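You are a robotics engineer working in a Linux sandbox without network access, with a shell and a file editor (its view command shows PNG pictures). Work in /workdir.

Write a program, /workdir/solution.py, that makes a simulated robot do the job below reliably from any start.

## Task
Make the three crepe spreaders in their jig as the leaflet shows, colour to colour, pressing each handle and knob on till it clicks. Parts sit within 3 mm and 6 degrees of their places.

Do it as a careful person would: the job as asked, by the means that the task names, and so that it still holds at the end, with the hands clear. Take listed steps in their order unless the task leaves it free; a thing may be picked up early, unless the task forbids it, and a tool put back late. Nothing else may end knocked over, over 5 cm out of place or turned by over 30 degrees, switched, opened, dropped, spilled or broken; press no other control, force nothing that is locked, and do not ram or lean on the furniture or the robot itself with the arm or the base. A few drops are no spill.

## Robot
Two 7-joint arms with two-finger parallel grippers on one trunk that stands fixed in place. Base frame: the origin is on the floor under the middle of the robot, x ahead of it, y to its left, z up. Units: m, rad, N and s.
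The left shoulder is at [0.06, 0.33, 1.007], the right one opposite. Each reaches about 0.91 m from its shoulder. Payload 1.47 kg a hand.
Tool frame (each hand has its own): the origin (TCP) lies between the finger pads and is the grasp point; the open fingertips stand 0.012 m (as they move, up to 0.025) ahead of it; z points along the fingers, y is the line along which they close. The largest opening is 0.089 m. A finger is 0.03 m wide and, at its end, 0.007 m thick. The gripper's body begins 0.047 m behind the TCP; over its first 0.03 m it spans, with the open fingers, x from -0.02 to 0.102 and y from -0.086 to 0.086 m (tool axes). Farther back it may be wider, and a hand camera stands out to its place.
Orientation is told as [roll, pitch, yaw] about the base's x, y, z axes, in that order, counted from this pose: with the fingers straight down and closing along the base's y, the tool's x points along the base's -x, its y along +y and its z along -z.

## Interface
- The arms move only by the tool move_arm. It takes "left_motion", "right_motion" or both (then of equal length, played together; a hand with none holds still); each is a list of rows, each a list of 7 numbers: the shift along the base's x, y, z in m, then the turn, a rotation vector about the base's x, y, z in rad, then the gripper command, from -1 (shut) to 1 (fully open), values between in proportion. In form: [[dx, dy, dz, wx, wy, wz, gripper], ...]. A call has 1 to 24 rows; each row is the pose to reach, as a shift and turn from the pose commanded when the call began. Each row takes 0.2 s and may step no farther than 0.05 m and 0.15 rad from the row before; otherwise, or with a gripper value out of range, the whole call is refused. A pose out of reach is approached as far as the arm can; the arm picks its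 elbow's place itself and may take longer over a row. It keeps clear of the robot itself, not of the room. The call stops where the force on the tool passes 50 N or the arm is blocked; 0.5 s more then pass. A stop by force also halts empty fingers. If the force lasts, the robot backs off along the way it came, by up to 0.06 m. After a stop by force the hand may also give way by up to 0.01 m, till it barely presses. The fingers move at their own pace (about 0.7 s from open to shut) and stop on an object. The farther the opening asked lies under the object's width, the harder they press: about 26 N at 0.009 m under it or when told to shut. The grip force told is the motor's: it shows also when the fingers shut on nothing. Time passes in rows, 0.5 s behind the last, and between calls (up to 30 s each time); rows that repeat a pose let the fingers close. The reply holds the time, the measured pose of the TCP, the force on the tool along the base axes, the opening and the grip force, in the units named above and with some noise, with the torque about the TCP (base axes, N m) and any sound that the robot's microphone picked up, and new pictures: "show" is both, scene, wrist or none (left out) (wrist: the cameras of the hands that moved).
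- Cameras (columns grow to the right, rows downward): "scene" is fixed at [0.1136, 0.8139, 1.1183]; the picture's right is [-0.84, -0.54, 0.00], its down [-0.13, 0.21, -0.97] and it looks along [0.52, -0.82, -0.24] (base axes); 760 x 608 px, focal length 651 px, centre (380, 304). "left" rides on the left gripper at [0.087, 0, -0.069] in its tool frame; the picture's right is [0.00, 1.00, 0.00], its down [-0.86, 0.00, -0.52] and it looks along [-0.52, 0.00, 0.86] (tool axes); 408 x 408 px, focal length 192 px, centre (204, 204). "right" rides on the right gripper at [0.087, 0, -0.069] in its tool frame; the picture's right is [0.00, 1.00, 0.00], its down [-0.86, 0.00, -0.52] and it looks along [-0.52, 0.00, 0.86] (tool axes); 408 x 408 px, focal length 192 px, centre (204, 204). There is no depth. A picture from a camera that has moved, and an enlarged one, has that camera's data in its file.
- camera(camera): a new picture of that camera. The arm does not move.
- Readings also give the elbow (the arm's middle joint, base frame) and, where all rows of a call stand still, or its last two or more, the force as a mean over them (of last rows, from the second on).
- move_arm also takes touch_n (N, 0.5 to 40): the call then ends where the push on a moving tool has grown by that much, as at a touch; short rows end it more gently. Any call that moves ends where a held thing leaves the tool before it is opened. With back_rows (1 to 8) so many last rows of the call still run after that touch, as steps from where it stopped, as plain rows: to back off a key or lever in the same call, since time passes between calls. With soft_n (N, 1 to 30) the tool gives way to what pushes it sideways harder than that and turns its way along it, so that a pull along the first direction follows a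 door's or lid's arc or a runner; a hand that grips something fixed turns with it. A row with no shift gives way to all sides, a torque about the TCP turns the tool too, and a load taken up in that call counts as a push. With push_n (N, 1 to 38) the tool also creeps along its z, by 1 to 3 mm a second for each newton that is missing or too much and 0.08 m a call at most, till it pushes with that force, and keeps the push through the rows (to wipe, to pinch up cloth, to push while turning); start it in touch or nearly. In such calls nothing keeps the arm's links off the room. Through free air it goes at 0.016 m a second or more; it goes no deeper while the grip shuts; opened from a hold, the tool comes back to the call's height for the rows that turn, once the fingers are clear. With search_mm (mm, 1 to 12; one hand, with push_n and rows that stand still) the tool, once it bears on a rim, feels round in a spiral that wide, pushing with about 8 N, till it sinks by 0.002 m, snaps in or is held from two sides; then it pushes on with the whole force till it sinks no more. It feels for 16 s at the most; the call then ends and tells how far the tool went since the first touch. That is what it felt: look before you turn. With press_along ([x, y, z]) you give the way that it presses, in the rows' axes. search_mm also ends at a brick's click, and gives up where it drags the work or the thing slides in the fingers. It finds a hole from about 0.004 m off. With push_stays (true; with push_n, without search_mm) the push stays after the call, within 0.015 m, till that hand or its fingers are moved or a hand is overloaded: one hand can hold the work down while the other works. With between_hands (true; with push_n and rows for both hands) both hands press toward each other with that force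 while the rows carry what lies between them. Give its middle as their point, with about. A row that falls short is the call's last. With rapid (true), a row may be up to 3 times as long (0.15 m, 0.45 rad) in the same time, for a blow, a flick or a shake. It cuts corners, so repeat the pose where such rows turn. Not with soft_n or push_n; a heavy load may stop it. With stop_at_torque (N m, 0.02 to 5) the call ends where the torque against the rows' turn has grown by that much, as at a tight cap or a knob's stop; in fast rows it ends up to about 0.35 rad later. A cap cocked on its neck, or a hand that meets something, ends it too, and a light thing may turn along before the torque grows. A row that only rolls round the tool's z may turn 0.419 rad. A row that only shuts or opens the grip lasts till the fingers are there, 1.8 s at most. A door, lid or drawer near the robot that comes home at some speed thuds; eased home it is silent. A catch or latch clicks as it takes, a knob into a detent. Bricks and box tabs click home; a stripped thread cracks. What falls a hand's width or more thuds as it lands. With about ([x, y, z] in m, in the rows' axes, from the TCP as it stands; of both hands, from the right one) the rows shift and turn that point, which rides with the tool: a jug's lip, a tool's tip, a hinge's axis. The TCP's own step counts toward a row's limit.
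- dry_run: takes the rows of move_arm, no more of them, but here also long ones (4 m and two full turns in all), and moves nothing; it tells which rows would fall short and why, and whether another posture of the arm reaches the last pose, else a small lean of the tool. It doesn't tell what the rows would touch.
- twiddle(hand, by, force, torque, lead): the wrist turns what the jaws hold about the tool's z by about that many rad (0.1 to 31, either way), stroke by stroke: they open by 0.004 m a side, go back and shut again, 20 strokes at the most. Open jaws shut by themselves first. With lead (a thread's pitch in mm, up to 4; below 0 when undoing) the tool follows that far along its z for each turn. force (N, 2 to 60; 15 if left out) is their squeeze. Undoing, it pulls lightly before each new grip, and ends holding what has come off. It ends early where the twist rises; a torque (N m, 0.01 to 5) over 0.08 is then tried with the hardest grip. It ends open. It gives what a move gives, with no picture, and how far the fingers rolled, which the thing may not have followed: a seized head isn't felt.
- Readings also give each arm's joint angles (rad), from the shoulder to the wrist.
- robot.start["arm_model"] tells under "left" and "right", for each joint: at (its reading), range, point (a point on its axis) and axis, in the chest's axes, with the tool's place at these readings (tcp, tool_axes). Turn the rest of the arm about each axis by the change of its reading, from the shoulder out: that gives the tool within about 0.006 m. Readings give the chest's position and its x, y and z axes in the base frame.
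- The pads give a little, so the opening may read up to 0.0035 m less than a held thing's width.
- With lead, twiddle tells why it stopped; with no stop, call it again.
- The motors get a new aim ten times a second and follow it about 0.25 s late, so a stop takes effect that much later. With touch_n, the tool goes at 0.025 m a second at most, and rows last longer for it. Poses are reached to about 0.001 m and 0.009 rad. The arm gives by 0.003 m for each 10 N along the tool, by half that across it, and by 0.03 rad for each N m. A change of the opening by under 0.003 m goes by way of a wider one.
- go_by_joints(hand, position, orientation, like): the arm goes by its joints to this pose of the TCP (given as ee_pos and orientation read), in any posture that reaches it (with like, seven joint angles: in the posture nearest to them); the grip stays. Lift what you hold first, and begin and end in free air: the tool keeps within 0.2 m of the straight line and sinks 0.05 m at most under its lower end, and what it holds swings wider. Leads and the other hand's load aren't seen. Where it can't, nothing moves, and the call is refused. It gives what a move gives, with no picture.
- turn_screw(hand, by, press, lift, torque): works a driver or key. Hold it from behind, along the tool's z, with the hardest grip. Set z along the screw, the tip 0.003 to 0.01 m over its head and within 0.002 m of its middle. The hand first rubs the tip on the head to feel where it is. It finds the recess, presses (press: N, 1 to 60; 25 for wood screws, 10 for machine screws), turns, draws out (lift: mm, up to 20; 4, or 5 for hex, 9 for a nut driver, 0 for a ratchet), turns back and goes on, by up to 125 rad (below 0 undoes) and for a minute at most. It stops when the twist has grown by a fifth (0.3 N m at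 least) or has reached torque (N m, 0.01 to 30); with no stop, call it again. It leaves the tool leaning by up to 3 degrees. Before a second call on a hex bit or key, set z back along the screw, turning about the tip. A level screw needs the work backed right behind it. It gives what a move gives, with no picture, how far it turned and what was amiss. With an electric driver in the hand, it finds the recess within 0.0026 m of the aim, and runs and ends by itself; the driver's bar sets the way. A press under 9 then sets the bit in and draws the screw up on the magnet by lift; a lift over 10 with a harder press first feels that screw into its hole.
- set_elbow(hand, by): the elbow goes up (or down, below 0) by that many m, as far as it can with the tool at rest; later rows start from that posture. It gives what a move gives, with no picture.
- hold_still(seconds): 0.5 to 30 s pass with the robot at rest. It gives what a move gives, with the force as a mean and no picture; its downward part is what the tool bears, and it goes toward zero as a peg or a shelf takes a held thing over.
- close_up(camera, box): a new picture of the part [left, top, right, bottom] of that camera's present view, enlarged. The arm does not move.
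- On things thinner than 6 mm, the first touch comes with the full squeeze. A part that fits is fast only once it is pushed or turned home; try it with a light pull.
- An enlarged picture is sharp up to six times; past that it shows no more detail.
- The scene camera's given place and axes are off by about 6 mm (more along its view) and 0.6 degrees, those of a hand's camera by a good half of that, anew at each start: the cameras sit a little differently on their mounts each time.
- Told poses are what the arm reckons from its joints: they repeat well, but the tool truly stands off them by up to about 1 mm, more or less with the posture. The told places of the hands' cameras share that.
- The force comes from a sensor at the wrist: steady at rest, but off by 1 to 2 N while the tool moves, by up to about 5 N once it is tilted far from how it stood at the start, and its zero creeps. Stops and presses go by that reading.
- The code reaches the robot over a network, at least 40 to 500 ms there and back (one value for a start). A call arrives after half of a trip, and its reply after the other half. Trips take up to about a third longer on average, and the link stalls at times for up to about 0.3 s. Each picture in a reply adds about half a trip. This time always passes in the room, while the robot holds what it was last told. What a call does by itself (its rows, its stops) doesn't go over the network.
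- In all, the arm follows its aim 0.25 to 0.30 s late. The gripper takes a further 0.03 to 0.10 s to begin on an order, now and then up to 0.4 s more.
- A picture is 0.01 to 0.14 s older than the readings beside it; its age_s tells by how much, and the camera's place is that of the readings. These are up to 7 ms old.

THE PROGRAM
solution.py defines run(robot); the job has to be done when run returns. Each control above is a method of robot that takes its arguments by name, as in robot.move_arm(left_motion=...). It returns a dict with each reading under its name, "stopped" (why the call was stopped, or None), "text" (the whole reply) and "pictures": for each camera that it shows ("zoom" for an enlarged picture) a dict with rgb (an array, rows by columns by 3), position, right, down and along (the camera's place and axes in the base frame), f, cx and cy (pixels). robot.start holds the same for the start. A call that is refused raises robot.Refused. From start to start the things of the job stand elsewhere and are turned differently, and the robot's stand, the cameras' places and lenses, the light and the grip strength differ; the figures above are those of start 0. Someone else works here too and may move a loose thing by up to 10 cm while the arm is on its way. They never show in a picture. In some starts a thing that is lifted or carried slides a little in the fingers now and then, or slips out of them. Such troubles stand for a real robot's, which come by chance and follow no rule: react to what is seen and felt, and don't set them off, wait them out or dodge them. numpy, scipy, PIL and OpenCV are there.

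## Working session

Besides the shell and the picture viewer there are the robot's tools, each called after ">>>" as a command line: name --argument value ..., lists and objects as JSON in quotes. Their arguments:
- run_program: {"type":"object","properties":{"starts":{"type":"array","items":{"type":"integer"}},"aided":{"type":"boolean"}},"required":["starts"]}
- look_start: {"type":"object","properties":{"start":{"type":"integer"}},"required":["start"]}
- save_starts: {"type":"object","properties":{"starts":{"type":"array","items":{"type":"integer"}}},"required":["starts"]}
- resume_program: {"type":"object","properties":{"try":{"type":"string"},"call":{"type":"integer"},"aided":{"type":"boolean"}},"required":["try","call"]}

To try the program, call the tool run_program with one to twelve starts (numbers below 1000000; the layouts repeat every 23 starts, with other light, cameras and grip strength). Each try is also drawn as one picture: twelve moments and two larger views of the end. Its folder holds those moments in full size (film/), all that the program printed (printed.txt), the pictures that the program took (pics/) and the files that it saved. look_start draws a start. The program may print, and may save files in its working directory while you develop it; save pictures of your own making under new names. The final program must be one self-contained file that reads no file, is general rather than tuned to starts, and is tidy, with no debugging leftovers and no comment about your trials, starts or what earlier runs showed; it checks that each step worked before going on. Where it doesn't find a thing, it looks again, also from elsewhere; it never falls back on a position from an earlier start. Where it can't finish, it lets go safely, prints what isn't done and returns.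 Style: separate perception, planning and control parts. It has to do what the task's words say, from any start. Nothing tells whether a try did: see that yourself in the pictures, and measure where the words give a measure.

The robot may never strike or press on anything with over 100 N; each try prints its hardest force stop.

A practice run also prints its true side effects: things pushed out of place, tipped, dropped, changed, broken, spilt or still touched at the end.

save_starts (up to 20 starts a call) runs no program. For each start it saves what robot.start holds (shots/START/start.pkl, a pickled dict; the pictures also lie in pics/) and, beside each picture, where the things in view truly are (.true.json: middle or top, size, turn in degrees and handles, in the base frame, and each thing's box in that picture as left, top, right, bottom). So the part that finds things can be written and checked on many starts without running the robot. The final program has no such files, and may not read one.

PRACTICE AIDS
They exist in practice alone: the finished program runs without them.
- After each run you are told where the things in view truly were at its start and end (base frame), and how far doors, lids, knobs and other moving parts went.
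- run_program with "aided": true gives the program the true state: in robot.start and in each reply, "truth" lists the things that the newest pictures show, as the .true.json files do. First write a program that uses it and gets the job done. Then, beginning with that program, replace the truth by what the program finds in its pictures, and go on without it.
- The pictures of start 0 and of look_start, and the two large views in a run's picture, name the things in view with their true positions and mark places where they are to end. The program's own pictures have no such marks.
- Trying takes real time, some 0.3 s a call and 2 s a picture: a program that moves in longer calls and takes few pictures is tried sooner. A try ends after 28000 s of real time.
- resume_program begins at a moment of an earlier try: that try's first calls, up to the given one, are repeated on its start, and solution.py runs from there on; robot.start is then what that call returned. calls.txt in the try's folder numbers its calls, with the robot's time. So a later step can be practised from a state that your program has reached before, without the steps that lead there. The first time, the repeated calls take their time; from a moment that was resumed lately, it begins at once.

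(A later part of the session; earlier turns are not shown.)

```bash
cd /workdir && cat src/e_hand.py src/f_job.py src/z_dev.py
```

```text
# ======================================================================================
# Control: one hand
# ======================================================================================

FINGERS_DOWN = np.diag([-1.0, 1.0, -1.0])
TOUCH = 6


class Setback(Exception):
    """A step didn't work out."""


class Hand(Arm):
    """An arm with its gripper and its camera."""

    def __init__(self, robot, side):
        super().__init__(robot.start, side)
        self.robot, self.lens = robot, Lens()
        self.asked = FULL_OPENING
        self.part = self.hold = None
        self.lag = np.zeros(3)
        self.clicked = False
        self.read(robot.start)

    def read(self, reply):
        angles = reply[f'{self.side}_orientation']
        self.tool = pose(reply[f'{self.side}_ee_pos'], Rotation.from_euler('xyz', angles).as_matrix() @ FINGERS_DOWN)
        self.joints = np.array(reply[f'{self.side}_joint angles'])
        self.opening = reply[f'{self.side}_width']
        self.force = np.array(reply[f'{self.side}_ft_force'])
        self.clicked |= bool(re.search('heard.*(snap|click)', reply['text']))
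        return reply

    def rows(self, path):
        grip = float(np.clip(2 * self.asked / FULL_OPENING - 1, -1, 1))
        return {f'{self.side}_motion': [
            [*(tool[:3, 3] - self.tool[:3, 3]).tolist(), *turn_vector(tool[:3, :3] @ self.tool[:3, :3].T).tolist(), grip]
            for tool in path]}

    def is_at(self, tool, distance=0.012):
        return (np.linalg.norm(tool[:3, 3] - self.tool[:3, 3]) < distance
                and np.linalg.norm(turn_vector(tool[:3, :3] @ self.tool[:3, :3].T)) < 0.04)

    def can_follow(self, path):
        return 'fall short' not in self.robot.dry_run(**self.rows(path[::-(len(path) // -23)][:23] + path[-1:]))['text']

    def follow(self, path, **options):
        """Moves through the poses; tells whether it came to the last one unstopped."""
        for first in range(0, len(path), 24):
            piece = path[first:first + 24]
            stopped = self.read(self.robot.move_arm(**self.rows(piece), **options))['stopped']
            self.lag = np.zeros(3) if stopped else self.tool[:3, 3] - piece[-1][:3, 3]
            if stopped or not self.is_at(piece[-1]):
                return False
        return True

    def feel_to(self, tool, force=TOUCH, step=0.005):
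        """Moves slowly in a line, and stops at a touch."""
        return self.follow(straight(self.tool, tool, step), touch_n=force)

    def settle(self, tool, point=(0, 0, 0)):
        """Corrects what a move has left over, judged at a point of the tool."""
        for _ in range(3):
            if np.linalg.norm(carry(tool, point) - carry(self.tool, point)) < 0.0005 or not self.is_at(tool):
                break
            self.follow([tool])

    def ease(self):
        """Takes back the part of the last move that went into pressing."""
        if np.linalg.norm(self.lag) > 0.001:
            self.follow([shifted(self.tool, self.lag)])

    def swing(self, tool, joints):
        """Goes by the joints to a pose and posture in free air."""
        angles = Rotation.from_matrix(tool[:3, :3] @ FINGERS_DOWN).as_euler('xyz')
        try:
            self.read(self.robot.go_by_joints(hand=self.side, position=tool[:3, 3].tolist(),
                                              orientation=angles.tolist(), like=joints.tolist()))
        except self.robot.Refused:
            return False
        return self.is_at(tool)

    def set_opening(self, opening):
        self.asked = opening
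        self.follow([self.tool] * 2)

    def is_loaded(self):
        return self.part is not None and self.opening > 0.55 * self.part.width

    def look(self):
        reply = self.read(self.robot.move_arm(**self.rows([self.tool]), show='wrist'))
        return View(reply['pictures'][self.side], self.lens, self.tool, self.opening)

    def zoom(self, view, point, radius):
        """An enlarged picture of a place in the present view."""
        pixel, depth = view.project(point)
        half = int(np.clip(radius * view.focal / depth, 34, 150))
        left, top = np.clip(pixel - half, 0, view.size - 2 * half).astype(int).tolist()
        reply = self.robot.close_up(camera=self.side, box=[left, top, left + 2 * half, top + 2 * half])
        return View(reply['pictures']['zoom'], self.lens, self.tool, self.opening)


# ======================================================================================
# Control: the job
# ======================================================================================

ATTEMPTS = 8
PRESSES = (10, 18, 28)


class Job:
    def __init__(self, robot):
        self.world = World()
        self.hands = [Hand(robot, side) for side in ('left', 'right')]
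        self.planner = Planner(self.world, self.hands)

    # ---- Getting about -----------------------------------------------------------------

    def room(self, hand):
        if hand.part is None:
            return Room(self.world, hand, hand.asked)
        return Room(self.world, hand, hand.opening, [hand.part], hand.part, hand.hold)

    def take_one_of(self, hand, routes):
        """Follows the first route that the robot finds in reach; tells whether it came to its end."""
        for path, _ in islice(routes, 4):
            if hand.can_follow(list(path)):
                return hand.follow(path)
        return False

    def rise(self, hand):
        if hand.tool[2, 3] < OVERHEAD - 0.01:
            if not self.take_one_of(hand, self.room(hand).ways_up(hand.tool, hand.joints)):
                goal = shifted(hand.tool, (min(0.55 - hand.tool[0, 3], 0), 0, OVERHEAD - hand.tool[2, 3]))
                hand.feel_to(shifted(hand.tool, Z * min(0.15, OVERHEAD - hand.tool[2, 3])), force=15)
                hand.feel_to(goal, force=15)
        return hand.tool[2, 3] > OVERHEAD - 0.04

    def go_home(self, hand):
        if not hand.is_at(hand.home):
            if not (self.rise(hand) and hand.swing(hand.home, hand.home_joints)):
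                raise Setback(f'the {hand.side} hand has no way home')

    def make_way_for(self, hand):
        for other in self.hands:
            if other is not hand:
                self.go_home(other)

    def come_down(self, hand, approach, opening):
        self.make_way_for(hand)
        if not self.rise(hand):
            raise Setback(f'the {hand.side} hand has no way up')
        if not hand.swing(approach.entry, approach.joints):
            self.go_home(hand)
            if not hand.swing(approach.entry, approach.joints):
                raise Setback('the arm could not take its posture')
        hand.asked = opening
        if not hand.follow(approach.path):
            raise Setback('the way down was blocked')

    def look_at(self, point, distance, shown=(), hands=None):
        """A view of a point, unlike the views shown, or None if no camera can be brought there."""
        options = [(cost + 0.4 * hand.is_at(hand.home), hand, tool) for hand in hands or self.hands
                   for cost, tool in self.planner.viewpoints(hand, point, distance, FULL_OPENING, shown)]
        for _, hand, tool in sorted(options, key=lambda option: option[0])[:5]:
            room = Room(self.world, hand, FULL_OPENING)
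            approach = room.approach(tool, hand.easiest(tool[None])[0][0])
            if approach:
                self.make_way_for(hand)
                if self.take_one_of(hand, islice(room.routes(hand.tool, hand.joints, tool), 1)):
                    if hand.asked < FULL_OPENING:
                        hand.set_opening(FULL_OPENING)
                else:
                    self.come_down(hand, approach, FULL_OPENING)
                return hand.look()
        return None

    # ---- Finding things ----------------------------------------------------------------

    def get_ready(self):
        """Brings the hands up, finds the fixed things, calibrates the cameras and finds the parts."""
        world = self.world
        for hand in self.hands:
            hand.follow(straight(hand.tool, shifted(hand.tool, Z * max(OVERHEAD + 0.03 - hand.tool[2, 3], 0.01))))
        for hand in self.hands:
            self.go_home(hand)
        views = []
        for y, heading, tilt in ((0.3, -0.2, 0.8), (0.15, 0.0, 0.6), (0.42, -0.6, 0.6), (0.1, 0.3, 0.9)):
            for hand in self.hands:
                tool = pose((0.46, y * hand.outward, OVERHEAD + 0.01), attitude(heading * hand.outward, tilt))
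                self.make_way_for(hand)
                if hand.swing(tool, hand.easiest(tool[None])[0][0]):
                    views.append(hand.look())
            self.survey(views)
            if all(thing.pose is not None for thing in (world.leaflet, world.jig, world.stand)):
                break
        if world.jig.pose is None:
            raise Setback("the jig wasn't found")
        for hand in self.hands[::-1]:
            shown = []
            for _ in range(4):
                shown += filter(None, [self.look_at(world.jig.pose[:3, 3], 0.27, shown, [hand])])
            own = [view for view in views if view.lens is hand.lens]
            world.jig.pose = calibrate(hand.lens, shown + own, world.jig, world.boxes(without=[world.jig]))
            views += shown
        self.survey(views)

    def survey(self, views):
        """Updates all things from wide views."""
        world = self.world
        found = find_leaflet(views)
        world.leaflet.pose = world.leaflet.pose if found is None else found
        for thing in (world.jig, *world.handles.values(), *world.bars.values(), *world.knobs.values()):
            found = thing.pose is not None and find_again(thing, views, world, RESTING)
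            found = found or find_upright(thing, views, world)
            if found:
                thing.pose = found.pose
            if thing.kind == 'handle' and all(handle.pose is not None for handle in world.handles.values()):
                world.stand.pose = stand_under(world.handles.values())

    def find(self, part, last_seen):
        """Looks for a part, first where it was last seen and then all over the table."""
        points = [np.array([x, y, TABLE]) for x in (0.45, 0.72) for y in (-0.42, -0.14, 0.14, 0.42)]
        points = sorted(points, key=lambda point: np.linalg.norm(point - last_seen))
        views = []
        for point, distance in [(last_seen, 0.3)] * 2 + [(point, 0.36) for point in points] * 2:
            view = self.look_at(np.array([*point[:2], TABLE]), distance, views)
            if view:
                views.append(view)
                found = find_upright(part, [view], self.world)
                if found:
                    part.pose = found.pose
                    return
        raise Setback(f"the {part} wasn't found")

    # ---- Handling a part ---------------------------------------------------------------

    def take(self, part, goals):
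        """Grasps a part so that it can be brought to one of the goals; gives the hand."""
        for _ in range(4):
            pick = self.planner.pick(part, goals)
            if pick is None:
                raise Setback('no grasp was found')
            hand, expected = pick.arm, part.pose
            self.come_down(hand, pick.approach, pick.opening)
            view = hand.look()
            found = find_again(part, [view], self.world, RESTING) or find_upright(part, [view], self.world)
            if not found:
                self.lose(part)
                raise Setback('it is no longer there')
            part.pose = min(found.pose @ spins(part), key=lambda at: np.linalg.norm(at - expected))
            if part.apart(expected, part.pose) < 0.012:
                break
        else:
            raise Setback('it kept moving')
        tool = part.pose @ pick.grip
        if not hand.feel_to(tool) and not hand.is_at(tool, 0.003):
            hand.feel_to(pick.approach.path[-1])
            raise Setback('the fingers met something')
        hand.settle(tool)
        hand.set_opening(0)
        hand.part, hand.hold = part, inverse(hand.tool) @ part.pose
        if abs(hand.opening - part.width) > 0.004:
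            raise Setback('the fingers missed it')
        return hand

    def lose(self, part):
        part.last_seen, part.pose = part.pose[:3, 3], None

    def check_hold(self, hand, detail=False):
        """Measures how the part lies in the fingers; gives the pictures."""
        part = hand.part
        part.pose = hand.tool @ hand.hold
        if not hand.is_loaded():
            raise Setback('it slipped out')
        views = [hand.look()]
        if detail:
            views.append(hand.zoom(views[0], part.pose[:3, 3], 0.025))
        found = find_held(part, views, hand.tool @ hand.hold, self.world.boxes(without=[part]))
        if not hand.is_loaded():
            raise Setback('it slipped out')
        if not found:
            raise Setback("it isn't seen in the fingers")
        part.pose, hand.hold = found.pose, inverse(hand.tool) @ found.pose
        return views

    def bring(self, hand, goals):
        """Carries the held part to where it overlooks one of the goals; gives the place and the pictures."""
        part = hand.part
        for _ in range(4):
            place = self.planner.place(hand, part, hand.hold, goals, hand.tool, hand.joints)
            if place is None:
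                raise Setback("it can't be put in as it is held")
            hold = hand.hold
            arrived = self.take_one_of(hand, self.room(hand).routes(hand.tool, hand.joints, place.watch))
            views = self.check_hold(hand)
            if arrived and part.apart(hold, hand.hold) < 0.008:
                return place, views
        raise Setback("it couldn't be brought to its place")

    def check_base(self, part, views):
        base = self.world.base_of(part)
        found = find_again(base, views, self.world, SETTLED)
        if found:
            base.pose = found.pose
        return bool(found)

    def insert(self, hand):
        """Brings the held part over its seat and lowers it in."""
        part, world = hand.part, self.world
        place, views = self.bring(hand, [world.seat(part)])
        if not self.check_base(part, views):
            raise Setback(f"the {world.base_of(part)} isn't seen in its place")

        def over(height):
            return shifted(world.seat(part) @ place.spin @ inverse(hand.hold), Z * height)

        hover = ENTRY[part.kind] + 0.006
        for attempt in range(4):
            hand.feel_to(over(hover))
            hold = hand.hold
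            views = self.check_hold(hand, detail=part.kind == 'handle')
            if part.kind != 'knob':
                self.check_base(part, views)
            if part.apart(hold, hand.hold) > 0.008:
                hand.feel_to(shifted(hand.tool, Z * 0.025))
                place, _ = self.bring(hand, [world.seat(part)])
                continue
            hand.settle(over(hover), hand.hold[:3, 3])
            hand.clicked = False
            if self.lower(hand, over(0)):
                return
            hand.feel_to(shifted(hand.tool, Z * max(over(hover)[2, 3] - hand.tool[2, 3], 0.004)))
        raise Setback("it didn't go in")

    def lower(self, hand, seated):
        """Lowers the part along its seat's axis, giving way to chamfers; tells whether it is in."""
        for force in (5, 8):
            start = hand.tool
            depth = start[2, 3] - seated[2, 3] + 0.004
            hand.feel_to(shifted(start, -Z * depth), force, step=0.0025)
            hand.ease()
            if not hand.is_loaded():
                raise Setback('it slipped out')
            left = hand.tool[2, 3] - seated[2, 3]
            if left < 0.003 or hand.clicked:
                return True
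            hand.follow([shifted(hand.tool, (hand.tool[:3, 3] - start[:3, 3]) * (1, 1, 0))])
        return False

    def press(self, hand):
        """Presses the held part down, harder each time, till it clicks."""
        for force in PRESSES:
            if hand.clicked:
                break
            hand.feel_to(shifted(hand.tool, -Z * (0.003 + force / 1500)), force, step=0.002)
            hand.ease()
        return hand.clicked

    def release(self, hand):
        """Opens the fingers and draws the hand away from the part."""
        part = hand.part
        part.pose = hand.tool @ hand.hold
        hand.part = None
        for spare in (0.02, 0.008):
            opening = max(hand.opening, part.width) + spare
            room = Room(self.world, hand, opening, [part])
            if room.of_hand([hand.tool])[0] > 0:
                break
        hand.set_opening(opening)
        paths = [straight(hand.tool, shifted(hand.tool, way * WATCH_DISTANCE), 0.012) for way in ways_out(hand.tool)]
        least = min(room.of_hand([hand.tool])[0], 0) - 0.002
        hand.follow(next((path for path in paths if room.follow(path, hand.joints, least) is not None), paths[0]))

    def is_seated(self, part, views):
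        """Whether the pictures show a part in its place."""
        seat = self.world.seat(part)
        found = fit(part.shape, seat, views, (0.004, 0.004, 0.004, 0.05, 0.05, 0.05),
                    self.world.boxes(without=[part]), pivot=part.middle)
        return convincing(found) and part.apart(seat, found.pose) < 0.004

    def fit_part(self, part):
        if part.pose is None:
            self.find(part, part.last_seen)
        hand = self.take(part, [self.world.seat(part)])
        hand.follow(straight(hand.tool, shifted(hand.tool, Z * LIFT), 0.012))
        self.check_hold(hand)
        self.insert(hand)
        if part.kind != 'bar' and not self.press(hand):
            raise Setback("it didn't click")
        self.release(hand)
        if not self.is_seated(part, [hand.look()]):
            self.lose(part)
            raise Setback("it isn't seen in its place")
        part.pose, part.fitted = self.world.seat(part), True

    def recover(self):
        """Frees the hands after a setback."""
        for hand in self.hands:
            part = hand.part
            if part is not None:
                if hand.is_loaded():
                    hand.feel_to(shifted(hand.tool, -Z * 0.2))
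                self.release(hand)
                self.lose(part)

    def run(self):
        self.get_ready()
        for part in self.world.parts:
            for _ in range(ATTEMPTS):
                try:
                    self.fit_part(part)
                    break
                except Setback as setback:
                    print(f'{part}: {setback}')
                    self.recover()
                    if "wasn't found" in str(setback):
                        break
        for hand in self.hands:
            self.go_home(hand)


def run(robot):
    job = Job(robot)
    job.run()
    print('Not done:', [str(part) for part in job.world.parts if not part.fitted])


# ---- DEV ONLY ----
import pickle as _pickle, time as _time, traceback as _tb
np.set_printoptions(precision=4, suppress=True, linewidth=250)
_VIEWS = []; _STATE = {'truth': None, 't': 0, 'job': None, 't0': _time.time()}
def _log(*a): print(f"[{_STATE['t']:6.1f}]", *a, flush=True)
def _fs(f): return 'None' if not f else f"p={f.pose[:3,3]} z={f.pose[:3,2].round(3)} yaw={np.degrees(heading_of(f.pose[:3,0])):.1f} sup={f.support:.2f} pnt={f.painted:.2f} n={f.count}"
def _true(th):
    n = {RED: 'short', GREEN: 'medium', BLUE: 'long'}
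    if th.colour is None or not _STATE['truth']: return None
    name = f'{COLOURS[th.colour]} handle knob' if th.kind == 'knob' else f'{n[th.colour]} spreader {th.kind}'
    T = _STATE['truth']; T = T['things'] if isinstance(T, dict) and 'things' in T else T
    return next((t for t in T if t['name'] == name), None)
def _err(th, f):
    t = _true(th)
    if not t: return ''
    return f" TRUE c={t['centre']} tilt={t.get('tilt')}" + (f" err={((carry(f.pose, th.middle) - t['centre']) * 1000).round(1)}" if f else '')
class _Spy:
    def __init__(s, robot): s._r = robot; s.start = robot.start; s.Refused = robot.Refused; s.n = 0
    def __getattr__(s, name):
        def call(**kw):
            try: r = getattr(s._r, name)(**kw)
            except s.Refused as e:
                _log('   REFUSED', name, e); raise
            s.n += 1
            _STATE['t'] = r.get('time', _STATE['t'])
            if r.get('pictures') and r.get('truth'): _STATE['truth'] = r['truth']
            side = kw.get('hand') or ('left' if 'left_motion' in kw else 'right')
            if name == 'dry_run':
                if 'fall short' in r['text']: _log('   DRY', r['text'][:300])
            elif name in ('move_arm', 'go_by_joints'):
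                rows = kw.get(side + '_motion')
                opt = {k: v for k, v in kw.items() if k in ('touch_n', 'show', 'search_mm', 'push_n')}
                heard = [l for l in r['text'].split('\n') if 'heard' in l]
                _log(f"   #{s.n} {side[0]} {'J' if rows is None else len(rows)} {'' if rows is None else (np.array(rows[-1][:3]) * 1000).round(1)} {opt or ''} p={r[side + '_ee_pos']} w={r[side + '_width']} F={r[side + '_ft_force']}",
                     *([f"q={np.round(r[side + '_joint angles'], 2)}"] if rows is None or len(rows) > 9 else []), *heard, ('STOP ' + r['stopped'][:110]) if r['stopped'] else '')
            return r
        return call
_View_init = View.__init__
def _vi(self, picture, lens, tool, opening):
    _View_init(self, picture, lens, tool, opening)
    job = _STATE['job']; self.index = len(_VIEWS)
    hand = next(h for h in job.hands if h.lens is lens); w = job.world
    _VIEWS.append(dict(picture=picture, side=hand.side, lens=lens.error.copy(), tool=tool, opening=opening, t=_STATE['t'], truth=_STATE['truth'],
                       poses={str(t): t.pose for t in (w.jig, w.leaflet, w.stand, *w.parts)}, part=str(hand.part), hold=hand.hold))
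View.__init__ = _vi
def _wrap(name, thing_at=0, views_at=1):
    f = globals()[name]
    def g(*a, **k):
        t = _time.time(); r = f(*a, **k)
        _log(f" {name} {a[thing_at]} v{[v.index for v in a[views_at]]} {_fs(r)}{_err(a[thing_at], r)} ({_time.time() - t:.1f}s)")
        return r
    globals()[name] = g
for _n in ('find_upright', 'find_again', 'find_held', 'find_anyhow'):
    if _n in globals(): _wrap(_n)
_fl = find_leaflet
def find_leaflet(views):
    r = _fl(views); _log(' leaflet', None if r is None else (r[:3, 3], round(float(heading_of(r[:3, 0])), 3))); return r
_cal = calibrate
def calibrate(lens, views, jig, boxes):
    r = _cal(lens, views, jig, boxes); _log(' calibrate', [v.index for v in views], lens.error * 1000, r[:3, 3], round(float(heading_of(r[:3, 0])), 4)); return r
def _ht(T):
    f = np.cross(Z, T[:3, 1]); return np.round([heading_of(f), np.arctan2(T[:3, 2] @ unit(f), -T[2, 2])], 2)
_pick = Planner.pick
def _pk(self, part, *a, **k):
    t = _time.time(); p = _pick(self, part, *a, **k)
    _log(f'PICK {part}', p and (p.arm.side, _ht(part.pose @ p.grip), p.grip[:3, 3], round(p.opening, 3), p.approach.joints.round(2)), f'({_time.time() - t:.1f}s)'); return p
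Planner.pick = _pk
def _trace(name):
    f = getattr(Job, name)
    def g(self, *a, **k):
        _log(name.upper(), *[str(x) for x in a if isinstance(x, Thing)]); r = f(self, *a, **k)
        if isinstance(r, (bool, np.bool_)): _log(name.upper(), '->', r)
        return r
    setattr(Job, name, g)
for _n in ('fit_part', 'insert', 'lower', 'press', 'release', 'is_seated', 'recover', 'find', 'bring', 'set_down', 'rearrange', 'inspect'):
    if hasattr(Job, _n): _trace(_n)
_Job_init = Job.__init__
def _ji(self, robot): _Job_init(self, robot); _STATE['job'] = self
Job.__init__ = _ji
_run = run
def run(robot):
    try: _run(_Spy(robot))
    except Exception: _tb.print_exc(); print(_tb.format_exc())
    finally:
        _pickle.dump(_VIEWS, open('views.pkl', 'wb')); _log('END real', round(_time.time() - _STATE['t0']), 'cpu', round(_time.process_time()), 'views', len(_VIEWS))
```

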